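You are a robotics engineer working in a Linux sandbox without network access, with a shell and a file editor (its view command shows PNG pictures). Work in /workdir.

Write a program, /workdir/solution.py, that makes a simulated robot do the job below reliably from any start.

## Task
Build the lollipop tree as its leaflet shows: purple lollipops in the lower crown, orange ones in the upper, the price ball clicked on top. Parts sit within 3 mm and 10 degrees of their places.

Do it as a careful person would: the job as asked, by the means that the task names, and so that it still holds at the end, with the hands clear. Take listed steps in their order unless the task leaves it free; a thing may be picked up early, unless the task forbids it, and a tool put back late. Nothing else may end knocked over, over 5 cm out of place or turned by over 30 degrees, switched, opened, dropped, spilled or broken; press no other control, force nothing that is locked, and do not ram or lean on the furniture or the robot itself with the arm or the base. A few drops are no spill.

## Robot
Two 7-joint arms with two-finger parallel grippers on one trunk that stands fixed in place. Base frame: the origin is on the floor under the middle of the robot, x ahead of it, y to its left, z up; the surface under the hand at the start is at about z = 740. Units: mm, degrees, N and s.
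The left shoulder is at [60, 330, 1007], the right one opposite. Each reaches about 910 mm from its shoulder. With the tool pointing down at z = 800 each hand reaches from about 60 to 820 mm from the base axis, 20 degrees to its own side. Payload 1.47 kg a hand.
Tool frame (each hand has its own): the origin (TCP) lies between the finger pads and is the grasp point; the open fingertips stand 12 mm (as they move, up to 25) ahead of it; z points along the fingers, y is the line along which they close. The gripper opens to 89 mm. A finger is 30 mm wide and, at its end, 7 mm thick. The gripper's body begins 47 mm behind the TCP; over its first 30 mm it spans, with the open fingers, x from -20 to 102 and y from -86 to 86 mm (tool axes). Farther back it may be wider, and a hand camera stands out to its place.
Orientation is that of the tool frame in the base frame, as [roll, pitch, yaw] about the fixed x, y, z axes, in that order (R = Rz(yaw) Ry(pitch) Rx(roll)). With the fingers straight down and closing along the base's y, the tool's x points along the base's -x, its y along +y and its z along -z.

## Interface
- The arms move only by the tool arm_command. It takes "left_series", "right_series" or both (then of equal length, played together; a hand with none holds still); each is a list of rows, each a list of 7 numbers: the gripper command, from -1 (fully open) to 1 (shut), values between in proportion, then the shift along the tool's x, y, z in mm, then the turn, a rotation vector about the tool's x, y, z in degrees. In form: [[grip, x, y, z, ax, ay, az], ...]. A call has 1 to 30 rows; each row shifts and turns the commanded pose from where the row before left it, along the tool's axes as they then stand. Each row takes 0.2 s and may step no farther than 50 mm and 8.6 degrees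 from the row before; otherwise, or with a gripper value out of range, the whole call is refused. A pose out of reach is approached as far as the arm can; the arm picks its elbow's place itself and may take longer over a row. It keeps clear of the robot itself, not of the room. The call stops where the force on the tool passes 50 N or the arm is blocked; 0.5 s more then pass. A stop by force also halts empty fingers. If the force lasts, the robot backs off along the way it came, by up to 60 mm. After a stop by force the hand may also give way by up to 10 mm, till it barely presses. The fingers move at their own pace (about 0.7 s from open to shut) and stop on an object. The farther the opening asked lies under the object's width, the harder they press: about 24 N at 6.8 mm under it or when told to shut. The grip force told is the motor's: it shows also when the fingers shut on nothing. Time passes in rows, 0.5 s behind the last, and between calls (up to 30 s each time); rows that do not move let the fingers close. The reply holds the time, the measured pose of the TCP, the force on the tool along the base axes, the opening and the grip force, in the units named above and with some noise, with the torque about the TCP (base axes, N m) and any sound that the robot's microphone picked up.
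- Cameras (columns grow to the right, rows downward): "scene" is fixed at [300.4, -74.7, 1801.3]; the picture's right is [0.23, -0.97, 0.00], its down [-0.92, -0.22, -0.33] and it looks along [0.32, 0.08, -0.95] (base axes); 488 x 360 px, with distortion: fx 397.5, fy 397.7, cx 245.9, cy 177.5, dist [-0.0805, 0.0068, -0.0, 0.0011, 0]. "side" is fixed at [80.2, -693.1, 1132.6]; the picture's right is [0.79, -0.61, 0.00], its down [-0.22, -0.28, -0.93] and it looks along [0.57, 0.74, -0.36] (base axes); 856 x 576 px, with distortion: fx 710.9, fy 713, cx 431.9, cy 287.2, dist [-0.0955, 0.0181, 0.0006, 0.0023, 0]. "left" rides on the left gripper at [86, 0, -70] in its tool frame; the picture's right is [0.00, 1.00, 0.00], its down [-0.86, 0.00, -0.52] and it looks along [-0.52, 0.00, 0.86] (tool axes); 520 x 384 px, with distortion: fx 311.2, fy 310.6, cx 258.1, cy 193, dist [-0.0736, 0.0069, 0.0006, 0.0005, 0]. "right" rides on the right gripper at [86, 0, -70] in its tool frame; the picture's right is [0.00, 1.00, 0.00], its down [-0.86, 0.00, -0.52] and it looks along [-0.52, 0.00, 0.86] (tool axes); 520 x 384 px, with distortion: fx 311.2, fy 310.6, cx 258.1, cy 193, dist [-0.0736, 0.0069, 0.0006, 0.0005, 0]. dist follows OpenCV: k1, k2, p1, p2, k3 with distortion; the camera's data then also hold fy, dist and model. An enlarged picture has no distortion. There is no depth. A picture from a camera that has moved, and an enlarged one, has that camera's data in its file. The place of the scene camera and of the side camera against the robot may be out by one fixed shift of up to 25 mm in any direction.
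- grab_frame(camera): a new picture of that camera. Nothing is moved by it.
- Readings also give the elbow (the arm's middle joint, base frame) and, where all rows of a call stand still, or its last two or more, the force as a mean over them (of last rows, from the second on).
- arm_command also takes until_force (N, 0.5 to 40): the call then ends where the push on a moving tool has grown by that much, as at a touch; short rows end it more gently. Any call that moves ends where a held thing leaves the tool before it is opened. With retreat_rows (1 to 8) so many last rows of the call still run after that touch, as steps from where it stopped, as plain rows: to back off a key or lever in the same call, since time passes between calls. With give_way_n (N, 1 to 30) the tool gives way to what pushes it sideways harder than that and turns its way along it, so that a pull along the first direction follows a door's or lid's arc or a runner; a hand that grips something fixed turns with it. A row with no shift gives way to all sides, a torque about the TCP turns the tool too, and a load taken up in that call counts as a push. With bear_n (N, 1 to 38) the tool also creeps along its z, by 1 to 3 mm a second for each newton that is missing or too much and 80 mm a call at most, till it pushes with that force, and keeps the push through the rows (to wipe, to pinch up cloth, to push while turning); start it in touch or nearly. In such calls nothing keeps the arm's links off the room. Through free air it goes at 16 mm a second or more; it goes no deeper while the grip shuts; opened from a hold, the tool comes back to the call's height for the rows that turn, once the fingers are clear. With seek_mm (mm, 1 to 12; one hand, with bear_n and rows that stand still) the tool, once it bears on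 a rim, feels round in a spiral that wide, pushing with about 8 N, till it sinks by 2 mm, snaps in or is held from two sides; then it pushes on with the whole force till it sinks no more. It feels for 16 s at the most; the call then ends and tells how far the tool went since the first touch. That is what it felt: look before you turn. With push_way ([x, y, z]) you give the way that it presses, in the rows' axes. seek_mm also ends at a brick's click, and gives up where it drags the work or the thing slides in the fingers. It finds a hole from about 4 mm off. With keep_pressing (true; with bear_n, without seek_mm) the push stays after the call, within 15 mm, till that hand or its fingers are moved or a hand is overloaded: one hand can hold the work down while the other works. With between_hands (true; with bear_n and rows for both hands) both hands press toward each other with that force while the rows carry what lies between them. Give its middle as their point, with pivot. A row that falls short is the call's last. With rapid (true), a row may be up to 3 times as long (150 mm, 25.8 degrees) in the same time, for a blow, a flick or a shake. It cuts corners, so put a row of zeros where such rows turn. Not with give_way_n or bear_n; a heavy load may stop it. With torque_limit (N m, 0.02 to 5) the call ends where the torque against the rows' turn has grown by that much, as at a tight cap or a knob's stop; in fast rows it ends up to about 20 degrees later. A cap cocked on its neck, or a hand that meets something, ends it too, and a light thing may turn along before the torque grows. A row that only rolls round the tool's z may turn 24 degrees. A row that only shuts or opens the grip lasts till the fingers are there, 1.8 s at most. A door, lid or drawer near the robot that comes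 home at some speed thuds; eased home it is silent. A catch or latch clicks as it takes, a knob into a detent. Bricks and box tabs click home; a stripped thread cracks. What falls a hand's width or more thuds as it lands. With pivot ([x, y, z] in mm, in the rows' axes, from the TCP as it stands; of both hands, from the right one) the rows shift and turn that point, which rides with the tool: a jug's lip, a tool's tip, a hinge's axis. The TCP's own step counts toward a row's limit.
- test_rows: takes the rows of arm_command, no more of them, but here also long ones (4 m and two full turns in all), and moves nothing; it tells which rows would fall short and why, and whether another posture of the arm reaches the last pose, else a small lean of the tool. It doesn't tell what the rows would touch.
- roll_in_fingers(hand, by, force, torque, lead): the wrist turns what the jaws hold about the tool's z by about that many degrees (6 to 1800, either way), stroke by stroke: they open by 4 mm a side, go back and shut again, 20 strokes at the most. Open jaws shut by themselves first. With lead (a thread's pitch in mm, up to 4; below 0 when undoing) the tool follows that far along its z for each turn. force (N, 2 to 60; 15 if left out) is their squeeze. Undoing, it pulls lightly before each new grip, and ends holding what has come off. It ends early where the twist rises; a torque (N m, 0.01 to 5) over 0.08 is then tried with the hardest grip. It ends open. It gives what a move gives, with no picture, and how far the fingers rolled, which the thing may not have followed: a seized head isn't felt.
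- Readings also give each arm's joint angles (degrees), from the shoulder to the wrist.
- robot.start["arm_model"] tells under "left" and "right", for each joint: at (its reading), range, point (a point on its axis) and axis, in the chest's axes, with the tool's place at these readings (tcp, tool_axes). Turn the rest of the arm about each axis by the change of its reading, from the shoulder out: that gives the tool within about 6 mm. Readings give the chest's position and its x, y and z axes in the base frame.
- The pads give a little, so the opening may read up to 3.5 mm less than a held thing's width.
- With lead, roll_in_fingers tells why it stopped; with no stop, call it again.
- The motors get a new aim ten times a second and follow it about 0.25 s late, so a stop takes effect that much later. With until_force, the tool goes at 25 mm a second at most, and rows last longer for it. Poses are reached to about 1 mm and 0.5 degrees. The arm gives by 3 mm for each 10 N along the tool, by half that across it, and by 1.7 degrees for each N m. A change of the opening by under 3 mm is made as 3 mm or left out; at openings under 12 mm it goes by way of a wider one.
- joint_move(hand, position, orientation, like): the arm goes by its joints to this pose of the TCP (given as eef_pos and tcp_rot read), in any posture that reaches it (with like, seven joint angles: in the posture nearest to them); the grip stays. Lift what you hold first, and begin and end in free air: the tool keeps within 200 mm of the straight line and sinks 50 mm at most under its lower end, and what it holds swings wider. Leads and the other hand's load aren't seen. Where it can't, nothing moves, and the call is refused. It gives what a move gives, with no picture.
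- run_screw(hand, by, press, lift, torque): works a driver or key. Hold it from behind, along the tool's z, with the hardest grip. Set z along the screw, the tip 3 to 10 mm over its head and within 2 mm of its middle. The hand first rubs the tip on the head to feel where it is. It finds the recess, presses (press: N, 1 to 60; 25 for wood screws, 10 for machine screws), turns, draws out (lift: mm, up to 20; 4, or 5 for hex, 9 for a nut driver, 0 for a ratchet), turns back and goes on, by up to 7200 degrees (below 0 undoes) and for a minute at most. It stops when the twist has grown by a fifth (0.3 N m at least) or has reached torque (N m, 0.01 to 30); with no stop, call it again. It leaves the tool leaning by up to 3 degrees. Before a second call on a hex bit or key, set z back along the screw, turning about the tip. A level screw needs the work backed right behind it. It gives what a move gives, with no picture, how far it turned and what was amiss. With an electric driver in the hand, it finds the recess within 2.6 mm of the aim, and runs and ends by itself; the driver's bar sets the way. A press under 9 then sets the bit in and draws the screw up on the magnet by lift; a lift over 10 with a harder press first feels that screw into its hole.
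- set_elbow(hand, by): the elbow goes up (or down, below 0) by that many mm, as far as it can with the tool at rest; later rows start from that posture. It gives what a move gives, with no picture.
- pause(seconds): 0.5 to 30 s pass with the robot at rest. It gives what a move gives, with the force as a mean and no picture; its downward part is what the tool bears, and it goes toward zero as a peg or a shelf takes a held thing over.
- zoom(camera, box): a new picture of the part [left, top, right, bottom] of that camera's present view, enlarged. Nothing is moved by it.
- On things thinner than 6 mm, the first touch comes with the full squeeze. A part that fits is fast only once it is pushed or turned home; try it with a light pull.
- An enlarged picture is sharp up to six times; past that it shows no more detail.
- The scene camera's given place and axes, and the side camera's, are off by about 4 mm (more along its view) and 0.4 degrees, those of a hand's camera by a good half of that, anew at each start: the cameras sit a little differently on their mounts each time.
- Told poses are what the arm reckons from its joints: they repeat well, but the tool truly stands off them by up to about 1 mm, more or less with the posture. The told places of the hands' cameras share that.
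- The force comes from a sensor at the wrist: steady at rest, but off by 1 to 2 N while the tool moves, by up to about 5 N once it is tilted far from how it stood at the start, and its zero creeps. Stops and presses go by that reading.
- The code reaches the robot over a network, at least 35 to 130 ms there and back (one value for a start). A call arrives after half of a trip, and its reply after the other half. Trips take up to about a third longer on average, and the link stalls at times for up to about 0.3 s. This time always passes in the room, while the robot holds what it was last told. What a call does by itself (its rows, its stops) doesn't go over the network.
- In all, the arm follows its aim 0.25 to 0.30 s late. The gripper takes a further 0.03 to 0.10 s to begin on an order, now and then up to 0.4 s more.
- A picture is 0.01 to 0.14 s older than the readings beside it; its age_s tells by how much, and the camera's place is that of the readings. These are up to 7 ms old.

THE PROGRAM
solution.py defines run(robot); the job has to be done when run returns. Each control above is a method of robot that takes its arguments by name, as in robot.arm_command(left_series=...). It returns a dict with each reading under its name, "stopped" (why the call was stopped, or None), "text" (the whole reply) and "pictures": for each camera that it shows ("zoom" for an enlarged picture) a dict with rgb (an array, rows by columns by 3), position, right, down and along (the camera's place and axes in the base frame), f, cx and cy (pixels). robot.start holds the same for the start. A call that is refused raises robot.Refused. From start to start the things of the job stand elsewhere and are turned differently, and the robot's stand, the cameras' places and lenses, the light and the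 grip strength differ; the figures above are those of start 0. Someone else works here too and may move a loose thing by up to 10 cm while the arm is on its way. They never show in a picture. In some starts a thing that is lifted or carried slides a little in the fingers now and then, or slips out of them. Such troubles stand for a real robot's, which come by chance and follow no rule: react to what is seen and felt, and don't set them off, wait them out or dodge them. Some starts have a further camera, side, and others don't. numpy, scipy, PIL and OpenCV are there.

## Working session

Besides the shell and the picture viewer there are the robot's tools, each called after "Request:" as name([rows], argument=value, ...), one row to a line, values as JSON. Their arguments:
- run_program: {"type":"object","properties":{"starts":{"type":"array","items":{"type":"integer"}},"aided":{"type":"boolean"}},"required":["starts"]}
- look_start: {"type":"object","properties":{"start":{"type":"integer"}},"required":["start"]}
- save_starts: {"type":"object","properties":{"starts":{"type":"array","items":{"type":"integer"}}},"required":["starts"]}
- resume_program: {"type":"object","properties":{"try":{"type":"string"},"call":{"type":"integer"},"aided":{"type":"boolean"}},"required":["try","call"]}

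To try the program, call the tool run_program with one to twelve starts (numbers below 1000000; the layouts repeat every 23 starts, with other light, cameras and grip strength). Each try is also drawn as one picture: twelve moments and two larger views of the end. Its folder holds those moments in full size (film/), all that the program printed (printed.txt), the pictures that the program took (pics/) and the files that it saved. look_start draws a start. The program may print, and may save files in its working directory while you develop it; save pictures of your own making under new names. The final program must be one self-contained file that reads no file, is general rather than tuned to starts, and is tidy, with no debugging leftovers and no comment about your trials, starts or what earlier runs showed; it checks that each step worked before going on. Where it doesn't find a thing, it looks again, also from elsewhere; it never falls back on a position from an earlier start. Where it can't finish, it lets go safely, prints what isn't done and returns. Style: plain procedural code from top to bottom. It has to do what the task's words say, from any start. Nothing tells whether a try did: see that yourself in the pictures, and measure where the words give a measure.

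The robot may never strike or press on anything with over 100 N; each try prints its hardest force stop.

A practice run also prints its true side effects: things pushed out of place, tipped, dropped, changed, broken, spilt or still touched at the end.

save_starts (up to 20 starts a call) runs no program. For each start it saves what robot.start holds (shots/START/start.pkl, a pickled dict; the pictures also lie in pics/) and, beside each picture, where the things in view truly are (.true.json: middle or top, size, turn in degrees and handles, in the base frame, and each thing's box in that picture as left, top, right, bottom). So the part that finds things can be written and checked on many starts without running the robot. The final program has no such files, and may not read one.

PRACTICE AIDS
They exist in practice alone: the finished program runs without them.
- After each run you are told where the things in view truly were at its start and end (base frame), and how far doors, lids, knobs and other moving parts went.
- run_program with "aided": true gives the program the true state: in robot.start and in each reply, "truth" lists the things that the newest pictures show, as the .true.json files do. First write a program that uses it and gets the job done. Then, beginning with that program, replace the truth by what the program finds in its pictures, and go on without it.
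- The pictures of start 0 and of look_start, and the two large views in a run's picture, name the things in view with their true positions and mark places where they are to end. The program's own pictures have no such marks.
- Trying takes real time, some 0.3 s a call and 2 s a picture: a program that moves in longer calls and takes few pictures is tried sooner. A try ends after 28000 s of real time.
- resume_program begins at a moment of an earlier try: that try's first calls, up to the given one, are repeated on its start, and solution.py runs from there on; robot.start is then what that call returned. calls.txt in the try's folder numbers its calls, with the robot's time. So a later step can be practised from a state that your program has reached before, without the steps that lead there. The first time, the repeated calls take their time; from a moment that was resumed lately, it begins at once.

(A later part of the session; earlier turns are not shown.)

```bash
cd /workdir && sed -n 560,1100p solution.py
```

```text
        points, normals = outline(view, place(pose, corners), 0.8 + size / 25)
        beside = points + 120 * unit(points - eye) + 1.5 * normals if tone else points
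        shows = in_picture(view, points, 4) & ~hidden(eye, beside, own, -0.25)
        edges = edge_offsets(view, points, normals, tone, min(reach, size / 3), (1 + size / 8) * (size < 40))
        found.append(np.column_stack((points, normals) + edges)[shows])
    rims = [outline(view, place(pose, corners), 0.8) for corners in SHAPES[kind].get("bore", ())]
    for (points, normals), (_, walls) in zip(rims, rims[::-1]):
        shows = in_picture(view, points, 4) & np.all((points - eye) @ walls.T < -0.2, 1)
        found.append(np.column_stack((points, normals) + edge_offsets(view, points, normals, None, reach, 0))[shows])
    found = np.concatenate(found)
    found = found[~hidden(eye, found[:, :3], list(blockers) + view["fingers"], 1.0)]
    return found[:, :3], found[:, 3:6], found[:, 6], found[:, 7], found[:, 8]


def meeting(view, kind, pose, blockers=()):
    """For each point of a thing's outline that shows, how well the picture has an edge there (0 to 1)."""
    _, _, offsets, clear, pixel = edges_of(view, kind, pose, 0.8, blockers)
    return ramp(clear, 0.05, 0.3) * ramp(np.abs(offsets) - 0.6 * pixel, 0.8, 0.3)


def evidence(views, kind, pose, blockers=()):
    """What speaks for a pose: the outline points that meet an edge, less those that don't."""
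    return sum(np.sum(meeting(view, kind, pose, blockers) - 0.3) for view in views)


def fit(views, kind, pose, spread, blockers=(), axes=np.eye(4), mount=(1e-4,) * 6, reach=3.0, pivot=None, pool=min):
    """Moves a pose till the outlines meet the pictures' edges; returns it and the share that do.

    `spread` is how far it may shift and turn along the axes. Given a spread for the mount, the
    camera's seat on the hand is fitted as well, and the views are corrected.
    """
    spread, change = np.r_[spread, mount], np.zeros(12)
    centre = frame(spot(pose, *(pivot or SHAPES[kind]["middle"])), axes[:3, 2], axes[:3, 0])
    start, cameras = inv(centre) @ pose, [view["camera"] for view in views]
    for reach in np.maximum(reach * np.array([1, 0.7, 0.45, 0.3, 0.2, 0.1]), 0.8):
        rows, misses, weights = [], [], []
        for view in views:
            points, normals, offsets, clear, pixel = edges_of(view, kind, pose, reach, blockers)
            levers = [(normals, centre, centre @ small_move(change[:6])), (-normals, view["camera"], view["camera"])]
            rows.append(np.hstack([np.c_[n @ on[:3, :3], np.radians(np.cross(points - at[:3, 3], n) @ on[:3, :3])]
                                   for n, on, at in levers]))
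            misses.append(offsets + rows[-1] @ change)
            weights.append(clear / (0.3 + 0.7 * pixel) ** 2)
        rows, misses, weights = map(np.concatenate, (rows, misses, weights))
        for scale in reach * np.array([1.0, 0.6, 0.4, 0.3]):
            trusted = rows.T * weights / (1 + ((rows @ change - misses) / scale) ** 2) ** 2
            prior = np.diag(1 / (spread ** 2 + change ** 2 / 6))
            change = np.linalg.solve(trusted @ rows + prior, trusted @ misses)
        pose = centre @ small_move(change[:6]) @ start
        for view, camera in zip(views, cameras):
            view["camera"] = camera @ small_move(change[6:])
    meets = [meeting(view, kind, pose, blockers) for view in views]
    return pose, pool(points.sum() / max(len(points), 30) for points in meets)


def tone_map(view, tone):
    """The picture's map of a tone. "contrast" is what has no colour, and differs from its surroundings."""
    if tone not in view and tone == "contrast":
        light = tone_map(view, "light")
        around = cv2.medianBlur((160 * light).astype(np.uint8), 31) / 160 + 0.05
        coloured = cv2.dilate(sum(tone_map(view, hue) for hue in HUES), np.ones((5, 5)))
        view[tone] = ramp(np.abs((light + 0.05) / around - 1), 0.12, 0.35) * ramp(coloured, 0.6, 0.1)
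        view[tone] *= ramp(cv2.GaussianBlur(tone_map(view, "pale"), (0, 0), 1.5), 0.15, 0.35)
    elif tone not in view:
        view[tone] = tone_of(view["image"], tone)
    return view[tone].astype(np.float32)


def ranked(views, kind, poses):
    """The poses in the order of how well the thing's marks show their tones there."""
    scores = 0
    for view in views:
        eyes = spot(inv(poses), *view["camera"][:3, 3])
        for points, tone, weight in SHAPES[kind]["marks"]:
            facing = np.ones(len(points))
            if kind == "price ball" and length(points).max() < BALL_RADIUS:
                facing = ramp(unit(eyes) @ unit(points).T, 0, 0.3) + 1e-3
            values = sample(view, place(poses, points), tone_map(view, tone))
            scores = scores + weight * (facing * values).sum(-1) / facing.sum(-1)
    return poses[np.argsort(-scores, kind="stable")]


def best_match(views, kind, poses):
    return ranked(views, kind, poses)[0]


def variants(pose, axes, *ranges):
    """The pose shifted along and turned about the axes by all combinations of six ranges."""
    x, y, z, ax, ay, az = grid(*ranges)
    return axes @ shift(x, y, z) @ turn("z", az) @ turn("y", ay) @ turn("x", ax) @ inv(axes) @ pose


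def span(reach, step):
    return np.linspace(-reach, reach, 2 * round(reach / step) + 1)


def match(view, kind, poses, spread, blockers=(), axes=np.eye(4), rise=30):
    """The best of many poses, fitted. A stick, or a five-sided bore or post, is sought anew after that."""
    pose, share = fit([view], kind, best_match([view], kind, poses), spread, blockers, axes)
    if kind == "spacer":
        poses = max(pose @ turn("z", span(36, 4)), key=lambda one: evidence([view], kind, one, blockers))[None]
    elif kind == "stand":
        poses = pose @ turn("z", span(36, 2))
    elif kind in CROWN_OF and share < 0.9:
        facing = frame(pose[:3, 3], pose[:3, 2], view["camera"][:3, 3] - pose[:3, 3])
        poses = variants(facing, facing, [0], [0], [0], span(12, 0.5), span(rise, 3), [0])
        above = spot(poses, 0, 0, -STICK_LENGTH)[:, 2] > TABLE - 4
        poses = poses[above == above.max()]
    else:
        return pose, share
    second = fit([view], kind, best_match([view], kind, poses), spread, blockers, axes, reach=1.5)
    gain = evidence([view], kind, second[0], blockers) - evidence([view], kind, pose, blockers)
    return second if gain > 4 * (kind != "stand") and second[1] > share else (pose, share)


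def lying_spread(kind):
    lean = 5.0 if kind in CROWN_OF else 0.05 if kind in ("stand", "rack") else 0.7
    return [20, 20, 0.4, lean, lean, 30]


def match_lying(view, kind, point, blockers=()):
    """The pose and the share of a thing that lies, in any of its rests, where the point shows."""
    eye, offsets, found = view["camera"][:3, 3], span(min(SHAPES[kind]["radius"], 18), 3), []
    for rest in SHAPES[kind]["rests"]:
        middle = spot(rest, *SHAPES[kind]["middle"])
        at = eye + (point - eye) * (middle[2] - eye[2]) / (point[2] - eye[2])
        poses = variants(shift(*at - middle) @ rest, shift(*at), offsets, offsets, [0], [0], [0], span(180, 6))
        pose = best_match([view], kind, poses)
        at = spot(pose, *SHAPES[kind]["middle"])
        poses = variants(pose, shift(*at), span(2, 1), span(2, 1), [0], [0], [0], span(180, 1.5))
        found.append(match(view, kind, poses, lying_spread(kind), blockers))
    return max(found, key=lambda entry: entry[1])


def match_propped(views, kind, points, blockers):
    """The pose and the share of a part that lies or leans in any way, with its middle near one of the points.

    Poses are scattered at random, and then ever more closely round the best of them.
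    """
    middle, chance, found = SHAPES[kind]["middle"], np.random.default_rng(0), []
    for rest in list(SHAPES[kind]["rests"]) * 2:
        turns = turn("z", span(180, 3)) @ shift(*-spot(rest, *middle)) @ rest
        poses = np.concatenate(shift(*points.T)[:, None] @ turns)
        for scatter in 0.72 ** np.arange(10):
            x, y, z, ax, ay, az = chance.normal(0, scatter * np.array([6, 6, 6, 22, 22, 22]), (len(poses), 6)).T
            about = shift(*spot(poses, *middle).T)
            poses = about @ shift(x, y, z) @ turn("z", az) @ turn("y", ay) @ turn("x", ax) @ inv(about) @ poses
            free = gaps(blockers, spot(poses, *middle), 0) > 3
            poses = ranked(views, kind, poses[free == free.max()])[:100].repeat(30, 0)
        pose = fit(views, kind, poses[0], [9] * 6, blockers, reach=5.0)[0]
        shares = [fit([view], kind, pose, [0.7] * 6, blockers, reach=1.5)[1] for view in views]
        found.append((pose, np.mean(sorted(shares)[-2:])))
    return max(found, key=lambda entry: entry[1])


def swings_to_edges(view, pose, tool):
    """A held lollipop's poses, swung between the pads till it ends at each edge that crosses its stick."""
    eye, tip = view["camera"][:3, 3], spot(pose, 0, 0, 1.7 - STICK_LENGTH)
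    facing, along, swings = frame(tip, tip - eye, -pose[:3, 2]), span(25, 0.2), span(30, 0.25)
    strip = place(facing, np.transpose(grid(along, span(1, 0.25), [0]))).reshape(-1, 3, 3, 3)
    colours, line = sample(view, strip).mean(2), strip[2:-3, 1, 1]
    light = colours - 0.55 * colours.mean(-1, keepdims=True)
    change = length(light[5:] - light[:-5]).mean(1) / (colours[2:-3].mean((1, 2)) + 0.1)
    on_stick = tone_of(colours[2:-3, 1], "dull") > 0.5
    on_stick &= ~hidden(eye, line, [sphere(pose[:3, 3], HEAD_RADIUS + 0.5)] + view["fingers"], 0)
    edges = (change == ndimage.maximum_filter1d(change, 15)) & (change > 0.05)
    edges &= np.roll(ndimage.binary_opening(on_stick, np.ones(8)), 5)
    poses = variants(pose, frame(pose[:3, 3], tool[:3, 2], tool[:3, 0]), [0], [0], [0], [0], swings, [0])
    rays = unit(line[edges] - 1.8 * facing[:3, 0] - eye)
    misses = length(np.cross(spot(poses, 0, 0, 1.7 - STICK_LENGTH) - eye, rays[:, None]))
    return poses[np.argmin(misses + np.abs(swings) / 8, 1)]


def match_held(view, kind, pose, tool, slides, blockers, free):
    """The pose and the share of a part in the fingers, where it may have slid that far and, if free, swung."""
    eye, found = view["camera"][:3, 3], []
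    sight = frame(spot(tool, 0, 0, 17), spot(tool, 0, 0, 17) - eye, tool[:3, 0])
    if kind in ROUND:
        pose = frame(pose[:3, 3], pose[:3, 2], eye - pose[:3, 3])
    for slide in slides:
        swings = span(4 * slide * (kind not in CROWN_OF or slide > 6), 3)
        poses = variants(pose, sight, span(slide, 1), [0], [0], [0], swings, span(slide * (kind not in ROUND), 3))
        found.append(match(view, kind, poses, HELD_SPREAD, blockers, tool, rise=0))

    def merit(entry):
        change = length(entry[0][:3, 3] - pose[:3, 3]) + angle_between(entry[0][:3, 2], pose[:3, 2])
        return evidence([view], kind, entry[0], blockers) - 1.5 * np.sqrt(change)

    for _ in range(2 * (free and kind in CROWN_OF)):
        found += [fit([view], kind, swung, HELD_SPREAD, blockers, tool, reach=1.5)
                  for swung in swings_to_edges(view, max(found, key=merit)[0], tool)]
    return max(found, key=merit)


# ---------------------------------------------------------------- the table from above

def table_points(height):
    """The map's points (rows along x, columns along y) at a height over the table."""
    return np.stack(np.broadcast_arrays(MAP_X[:, None], MAP_Y, TABLE + height), -1)


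def seen_on_map(view):
    if "seen" not in view:
        points = table_points(10)
        seen = in_picture(view, points)
        seen[seen] = ~hidden(view["camera"][:3, 3], points[seen], view["fingers"], 6.0)
        view["seen"] = seen
    return view["seen"]


def sightings(view, kind):
    """Points where a whole picture shows a blob of the thing's tone and size, the clearest first."""
    shape = SHAPES[kind]
    points = table_points(spot(shape["rests"][0], *shape["middle"])[2] - TABLE)
    seen, size = seen_on_map(view), shape["radius"] / MAP_STEP
    tone = np.zeros(seen.shape, np.float32)
    tone[seen] = sample(view, points[seen], tone_map(view, shape["tone"]))
    weighted = np.dstack([tone, seen]).astype(np.float32)
    inner, outer = (cv2.GaussianBlur(weighted, (0, 0), size * width) for width in (0.5, 1.3))
    blob = inner[..., 0] - outer[..., 0] / np.maximum(outer[..., 1], 0.01)
    peaks = (blob == ndimage.maximum_filter(blob, int(1.5 * size) | 1)) & (inner[..., 1] > 0.8)
    peaks &= blob > (0.23 if kind == "spacer" else 0.15)
    return points[peaks][np.argsort(-blob[peaks])]


def mosaic(views, height):
    """The table's colours from above, each from the view that sees it most steeply; black where none does."""
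    points = table_points(height)
    colours, nearest = np.zeros(points.shape, np.float32), np.full(points.shape[:2], np.inf)
    for view in views:
        distance = length(points - view["camera"][:3, 3])
        better = seen_on_map(view) & (distance < nearest)
        colours[better], nearest[better] = sample(view, points[better]), distance[better]
    return colours


def patches(mask, least_area):
    """The map points (x, y) of each connected patch that covers that many square mm."""
    labels, count = ndimage.label(mask)
    found = [table_points(0)[labels == k, :2] for k in range(1, count + 1)]
    return [points for points in found if len(points) * MAP_STEP ** 2 > least_area]


def find_walls(views):
    """The table's front, back, right and left: where its colour ends, or where nothing was seen."""
    pale = ndimage.median_filter(tone_of(mosaic(views, 0), "pale"), 3)

    def run_about(places, profile, low, high):
        off = profile > np.median(profile[(places > low) & (places < high)]) + 0.2
        return (places[off & (places < low)].max(initial=places[0]),
                places[off & (places > high)].min(initial=places[-1]))

    right, left = run_about(MAP_Y, np.percentile(pale[MAP_X >= 150], 15, axis=0), -400, 400)
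    _, back = run_about(MAP_X, np.percentile(pale[:, (MAP_Y > right) & (MAP_Y < left)], 25, axis=1), 350, 750)
    return back - TABLE_DEPTH, back, right, left


def find_leaflets(views, bounds, stand):
    """A leaning slab for each leaflet, whose foot is the near edge of a large pale patch by the back wall."""
    _, back, right, left = bounds
    points, slabs = table_points(0), []
    pale = ndimage.binary_opening(ndimage.binary_closing(tone_of(mosaic(views, 0), "pale") > 0.55), np.ones((4, 4)))
    pale &= (MAP_X[:, None] < back - 15) & (MAP_Y > right + 15) & (MAP_Y < left - 15)
    pale &= np.any([seen_on_map(view) for view in views], 0) & (length(points - stand[:3, 3]) > 72)
    for patch in patches(pale, 3000):
        columns = np.unique(patch[:, 1])
        if patch[:, 0].max() < back - 60 or np.ptp(patch[:, 0]) < 80 or len(columns) < 12:
            continue
        edge = np.array([patch[patch[:, 1] == y, 0].min() for y in columns])
        slope, start = grid(np.linspace(-0.3, 0.3, 61), np.arange(edge.min(), back - 80))
        lines = start[:, None] + slope[:, None] * (columns - columns.mean())
        line = lines[np.argmax(ramp(np.abs(lines - edge), 6, 0).sum(1) - 20 * np.abs(slope))]
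        first, last = np.c_[line - 3, columns, 0 * line + TABLE][np.abs(line - edge) < 20][[0, -1]]
        foot = frame((first + last) / 2, UP, np.cross(last - first, UP)) @ turn("y", LEAFLET_LEAN)
        half = [100, length(last - first) / 2 + 5, LEAFLET_LENGTH / 2]
        slabs.append(box(foot @ shift(half[0], 0, half[2]), half))
    return slabs


def find_clutter(views):
    """Boxes round the wooden things, with the racks fitted closely, the red-framed sign and the clear box by it."""
    colours, solids = mosaic(views, 16), []
    wood, red = tone_of(colours, "wood") > 0.3, ndimage.binary_closing(tone_of(colours, "red") > 0.3)
    found = [(patch, 3) for patch in patches(ndimage.binary_opening(wood, np.ones((4, 4))), 1000)]
    for patch, rim in found + [(patch, 12) for patch in patches(ndimage.binary_fill_holes(red) & ~red, 900)]:
        middle, size, yaw = cv2.minAreaRect(patch.astype(np.float32))
        pose = shift(*middle, TABLE) @ turn("z", yaw + 90 * (size[1] > size[0]))
        if abs(max(size) - 260) < 30 and abs(min(size) - 55) < 20:
            solids += moved(fit(views, "rack", pose, lying_spread("rack"), reach=9.0)[0], SHAPES["rack"]["solids"])
        else:
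            solids.append(box(pose @ shift(0, 0, 15), [max(size) / 2 + rim, min(size) / 2 + rim, 15]))
        if rim > 3 and max(size) > 50:
            solids.append(box(shift(middle[0], middle[1] - 112, TABLE + 50), [36, 34, 50]))
    return solids


def room_solids(back, right, left):
    """The table, level with the robot's plate; the walls; the arms' feet and the robot's mast."""
    return [box(shift(860, 0, TABLE - 50), [1000, 2000, 50]), box(shift(back + 500, 0, 1000), [500, 2000, 1000]),
            box(shift(0, left + 500, 1000), [2000, 500, 1000]), box(shift(0, right - 500, 1000), [2000, 500, 1000]),
            *(rod([x, y, TABLE], [x, y, top], radius) for x, y, top, radius in ROBOT_COLUMNS)]


# ---------------------------------------------------------------- moving the arms
# `cell` holds all that is known: the robot, its arms, the room's solids, the stand and the parts.
# A step that can't go on raises RuntimeError; the main loop then clears the hands and tries anew.

def take_readings(cell, reply):
    for hand, arm in cell["arms"].items():
        if hand + "_eef_pos" in reply:
            arm["tool"] = shift(*reply[hand + "_eef_pos"])
            arm["tool"][:3, :3] = Rotation.from_euler("xyz", reply[hand + "_tcp_rot"], degrees=True).as_matrix()
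            arm["joints"] = np.array(reply[hand + "_joint angles"])
            arm["opening"] = reply[hand + "_gripper_width"]
            arm["force"] = np.array(reply[hand + "_contact_force"])


def other_arm(cell, arm):
    return next(other for other in cell["arms"].values() if other is not arm)


def loose_parts(cell):
    held = [arm["load"] for arm in cell["arms"].values()]
    return [part for part in cell["parts"] if not part["seated"] and not any(part is load for load in held)]


def tree_things(cell):
    return [thing for thing in [cell["stand"]] if thing] + [part for part in cell["parts"] if part["seated"]]


def arm_solids(arm, joints, grown=0):
    links = zip(link_poses(arm, joints), ARM_SPHERES + [np.r_[HAND_SPHERES, [[0, 0, -20, 60]]]])
    return [sphere(ball[:3], ball[3] + grown) for pose, spheres in links for ball in moved_spheres(pose, spheres)]


def obstacles(cell, but=()):
    """All known solids, the table first, except those of the given things."""
    things = [thing for thing in tree_things(cell) + loose_parts(cell) if not any(thing is one for one in but)]
    return cell["room"] + cell["clutter"] + solids_of(things)


def least_gap(solids, poses, spheres):
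    return gaps(solids, place(poses, spheres[:, :3]), spheres[:, 3]).min(-1)


def hand_gap(solids, tools, opening):
    """The free room round the hand at each tool pose; its body counts as 4 mm larger than it is."""
    return least_gap(solids, tools, np.r_[finger_spheres(opening), HAND_SPHERES + [0, 0, 0, 4]])


def links_gap(solids, arm, joints):
    return np.min([least_gap(solids, *link) for link in zip(link_poses(arm, joints), ARM_SPHERES)], 0)


def posture_change(a, b):
    """How the joints differ; the first and the third act as one while the upper arm stands upright."""
    change, lean = np.subtract(b, a), np.radians(a[1])
    change[..., 0], change[..., 2] = change[..., 0] + change[..., 2] * np.cos(lean), change[..., 2] * np.sin(lean)
    return np.abs(change)


def nearest_posture(arm, tool, joints, within):
    _, options, awkward = postures(arm, tool[None])
    change = posture_change(joints, options)
    costs = length(change) / 30 + np.abs(options[:, 2] - joints[2]) / 120 + awkward
    usable = np.flatnonzero(change.max(1, initial=0) < within)
    return options[usable[np.argmin(costs[usable])]] if len(usable) else None


def rooms_at(arm, solids, joints, margin):
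    """How much more than their margins the hand, the links and the load have at each posture."""
    tools = link_poses(arm, joints)[3]
    rooms = [hand_gap(solids, tools, arm["opening"]) - margin, links_gap(solids, arm, joints) - max(margin, 15)]
    if arm["load"]:
        rooms.append(least_gap(solids, tools @ arm["hold"], SHAPES[arm["load"]["kind"]]["spheres"]) - margin)
    return np.array(rooms)


def way_is_clear(arm, solids, start, end, margin):
    """Whether a joint move keeps its margin; close to its ends it may be as tight as they are."""
    if any(np.abs(np.subtract(way, [start, end])).max() < 10 for way in arm["refused"]):
        return False
    joints = np.linspace(start, end, int(np.abs(end - start).max() / 1.5) + 8)
    tools = link_poses(arm, joints)[3]
    path = tools[:, :3, 3]
    stray = length(path - np.linspace(path[0], path[-1], len(path))).max()
    if stray > 185 or path[:, 2].min() < min(path[0, 2], path[-1, 2]) - 40:
        return False
    rooms = rooms_at(arm, solids, joints, margin)
    run = np.r_[0, np.cumsum(length(np.diff(place(tools, [[0, 0, 60], CAMERA_PLACE]), axis=0)).max(1))]
    needed = np.minimum(rooms[:, :1] + 0.08 * run, rooms[:, -1:] + 0.08 * (run[-1] - run)) - 1.5
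    return np.all(rooms >= np.minimum(needed, 0))


def stopovers(arm, joints):
    """Postures above the given one and drawn in toward the shoulder."""
    tool = link_poses(arm, joints)[3]
    inward = unit((arm["shoulder"] - tool[:3, 3]) * [1, 1, 0])
    steps = [UP * up + inward * back
             for up, back in ((50, 10), (120, 35), (210, 70), (110, 150), (300, 150), (200, -60))]
    found = [nearest_posture(arm, shift(*step) @ tool, joints, 75) for step in steps + [-70 * tool[:3, 2]]]
    return [posture for posture in found if posture is not None]


def find_route(cell, arm, goal):
    """The quickest clear chain of postures to the goal, which keeps a load low, or None."""
    other = other_arm(cell, arm)
    solids = obstacles(cell) + arm_solids(other, other["joints"], 30)
    start = arm["joints"]
    if way_is_clear(arm, solids, start, goal, 22):
        return [goal]
    nodes = [posture for joints in (start, goal, (start + goal) / 2) for posture in stopovers(arm, joints)]
    for q in (start, goal):
        nodes += [np.r_[arm["home"][:6], q[6]], np.r_[q[0], -12, q[2], 112, 0, 78, q[6]],
                  np.r_[q[0] + q[2], -12, 0, 112, 0, 78, q[6]]]
    nodes = [start, goal] + list(np.array(nodes)[rooms_at(arm, solids, np.array(nodes), 15).min(0) > 0])
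    heights = link_poses(arm, np.array(nodes))[3][:, 2, 3]
    stops = 35 + bool(arm["load"]) * np.maximum(heights - heights[:2].max(), 0) / 2
    for margin in (22, 10, 3):
        queue, reached = [(0.0, [0])], set()
        while queue:
            queue.sort(key=lambda entry: -entry[0])
            cost, chain = queue.pop()
            last = chain[-1]
            if last in reached or (last and not way_is_clear(arm, solids, nodes[chain[-2]], nodes[last], margin)):
                continue
            if last == 1:
                return [nodes[k] for k in chain[1:]]
            reached.add(last)
            for k in set(range(len(nodes))) - reached:
                detour = sum(sign * np.abs(a - b).max() for sign, a, b in
                             ((1, nodes[last], nodes[k]), (1, nodes[k], goal), (-1, nodes[last], goal)))
                queue.append((cost + detour + stops[k] * (k != 1), chain + [k]))
    return None


def lose(cell, part, why):
    """Strikes a part from what is known, so that it is sought anew, and ends the step."""
    for arm in cell["arms"].values():
        if arm["load"] is part:
            part["pose"], arm["load"] = arm["tool"] @ arm["hold"], None
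    cell["parts"] = [other for other in cell["parts"] if other is not part]
    cell["lost at"] = middle_of(part)
    raise RuntimeError("the %s %s" % (part["kind"], why))


def check_load(cell, arm, reply):
    if arm["load"] and arm["opening"] < 0.4 * arm["held width"] - 1:
        lose(cell, arm["load"], "slipped out of the fingers")
    return reply


def swing(cell, arm, joints):
    """One move by the joints, made in halves where the robot refuses it; tells whether the arm got there."""
    tool, half_way = link_poses(arm, joints)[3], (arm["joints"] + joints) / 2
    angles = Rotation.from_matrix(tool[:3, :3]).as_euler("xyz", degrees=True)
    try:
        reply = cell["robot"].joint_move(hand=arm["name"], position=tool[:3, 3].tolist(),
                                         orientation=angles.tolist(), like=joints.tolist())
    except cell["robot"].Refused:
        return (np.abs(joints - half_way).max() > 10 and swing(cell, arm, half_way)
                and np.abs(arm["joints"] - half_way).max() < 20 and swing(cell, arm, joints))
    take_readings(cell, reply)
    arm["aim"] = arm["tool"] if reply["stopped"] else tool
    if check_load(cell, arm, reply)["stopped"]:
        raise RuntimeError(reply["stopped"])
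    return True


def travel(cell, arm, goal):
    """Takes the arm to a posture, round whatever is in the way."""
    for _ in range(5):
        if posture_change(arm["joints"], goal).max() < 1:
            return
        route = find_route(cell, arm, goal)
        if route is None:
            break
        for joints in route:
            if not swing(cell, arm, joints):
                arm["refused"].append([arm["joints"], joints])
                break
            if joints is not goal and np.abs(arm["joints"] - joints).max() > 20:
                break
        else:
            return
    arm["shunned"].append(goal)
    raise RuntimeError("the %s arm finds no clear way" % arm["name"])


def rows_between(start, end, grip, step):
    """Rows for a straight move in steps of at most that many mm."""
    spin = Rotation.from_matrix(start[:3, :3].T @ end[:3, :3]).as_rotvec(degrees=True)
    way = start[:3, :3].T @ (end[:3, 3] - start[:3, 3])
    count = int(max(1, np.ceil(length(way) / step), np.ceil(length(spin) / min(step, 8))))
    return [[grip] + (Rotation.from_rotvec(-spin * k / count, degrees=True).apply(way) / count).tolist()
            + (spin / count).tolist() for k in range(count)]


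def glide(cell, arm, legs, **options):
    """Moves the tool in straight lines through (pose, mm a row) legs and returns the last reply."""
    rows, start = [], arm["aim"]
    for end, step in legs:
        rows += rows_between(start, end, arm["grip"], step)
        start = end
    for first in range(0, len(rows), 30):
        reply = cell["robot"].arm_command(**{arm["name"] + "_series": rows[first:first + 30]}, **options)
        take_readings(cell, reply)
        if reply["stopped"]:
            break
    arm["aim"] = arm["tool"] if reply["stopped"] else start
    return check_load(cell, arm, reply)


def grip_command(opening):
    return float(np.clip(1 - 2 * opening / FULL_OPENING, -1, 1))


def set_opening(cell, arm, opening):
    if abs(grip_command(opening) - arm["grip"]) > 0.02:
        arm["grip"] = grip_command(opening)
        glide(cell, arm, [(arm["aim"], 1)])


def best_postures(cell, arm, paths, costs, solids):
    """Yields (cost, path number, posture at its first pose), the cheapest first.

    A path is a few tool poses close together, which the arm has to reach in like postures.
    """
    if not len(paths):
        return
    other = other_arm(cell, arm)
    parked = arm_solids(other, other["home"], 48)
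    which, options, awkward = postures(arm, paths[:, 0])
    total, tries = np.asarray(costs)[which] + awkward, np.zeros(len(paths), int)
    for joints in arm["shunned"]:
        total += 10 * (np.abs(options - joints).max(1, initial=0) < 30)
    for k in np.argsort(total):
        path = paths[which[k]]
        tries[which[k]] += 1
        if tries[which[k]] not in (1, 2, 5, 6, 11, 12):
            continue
```

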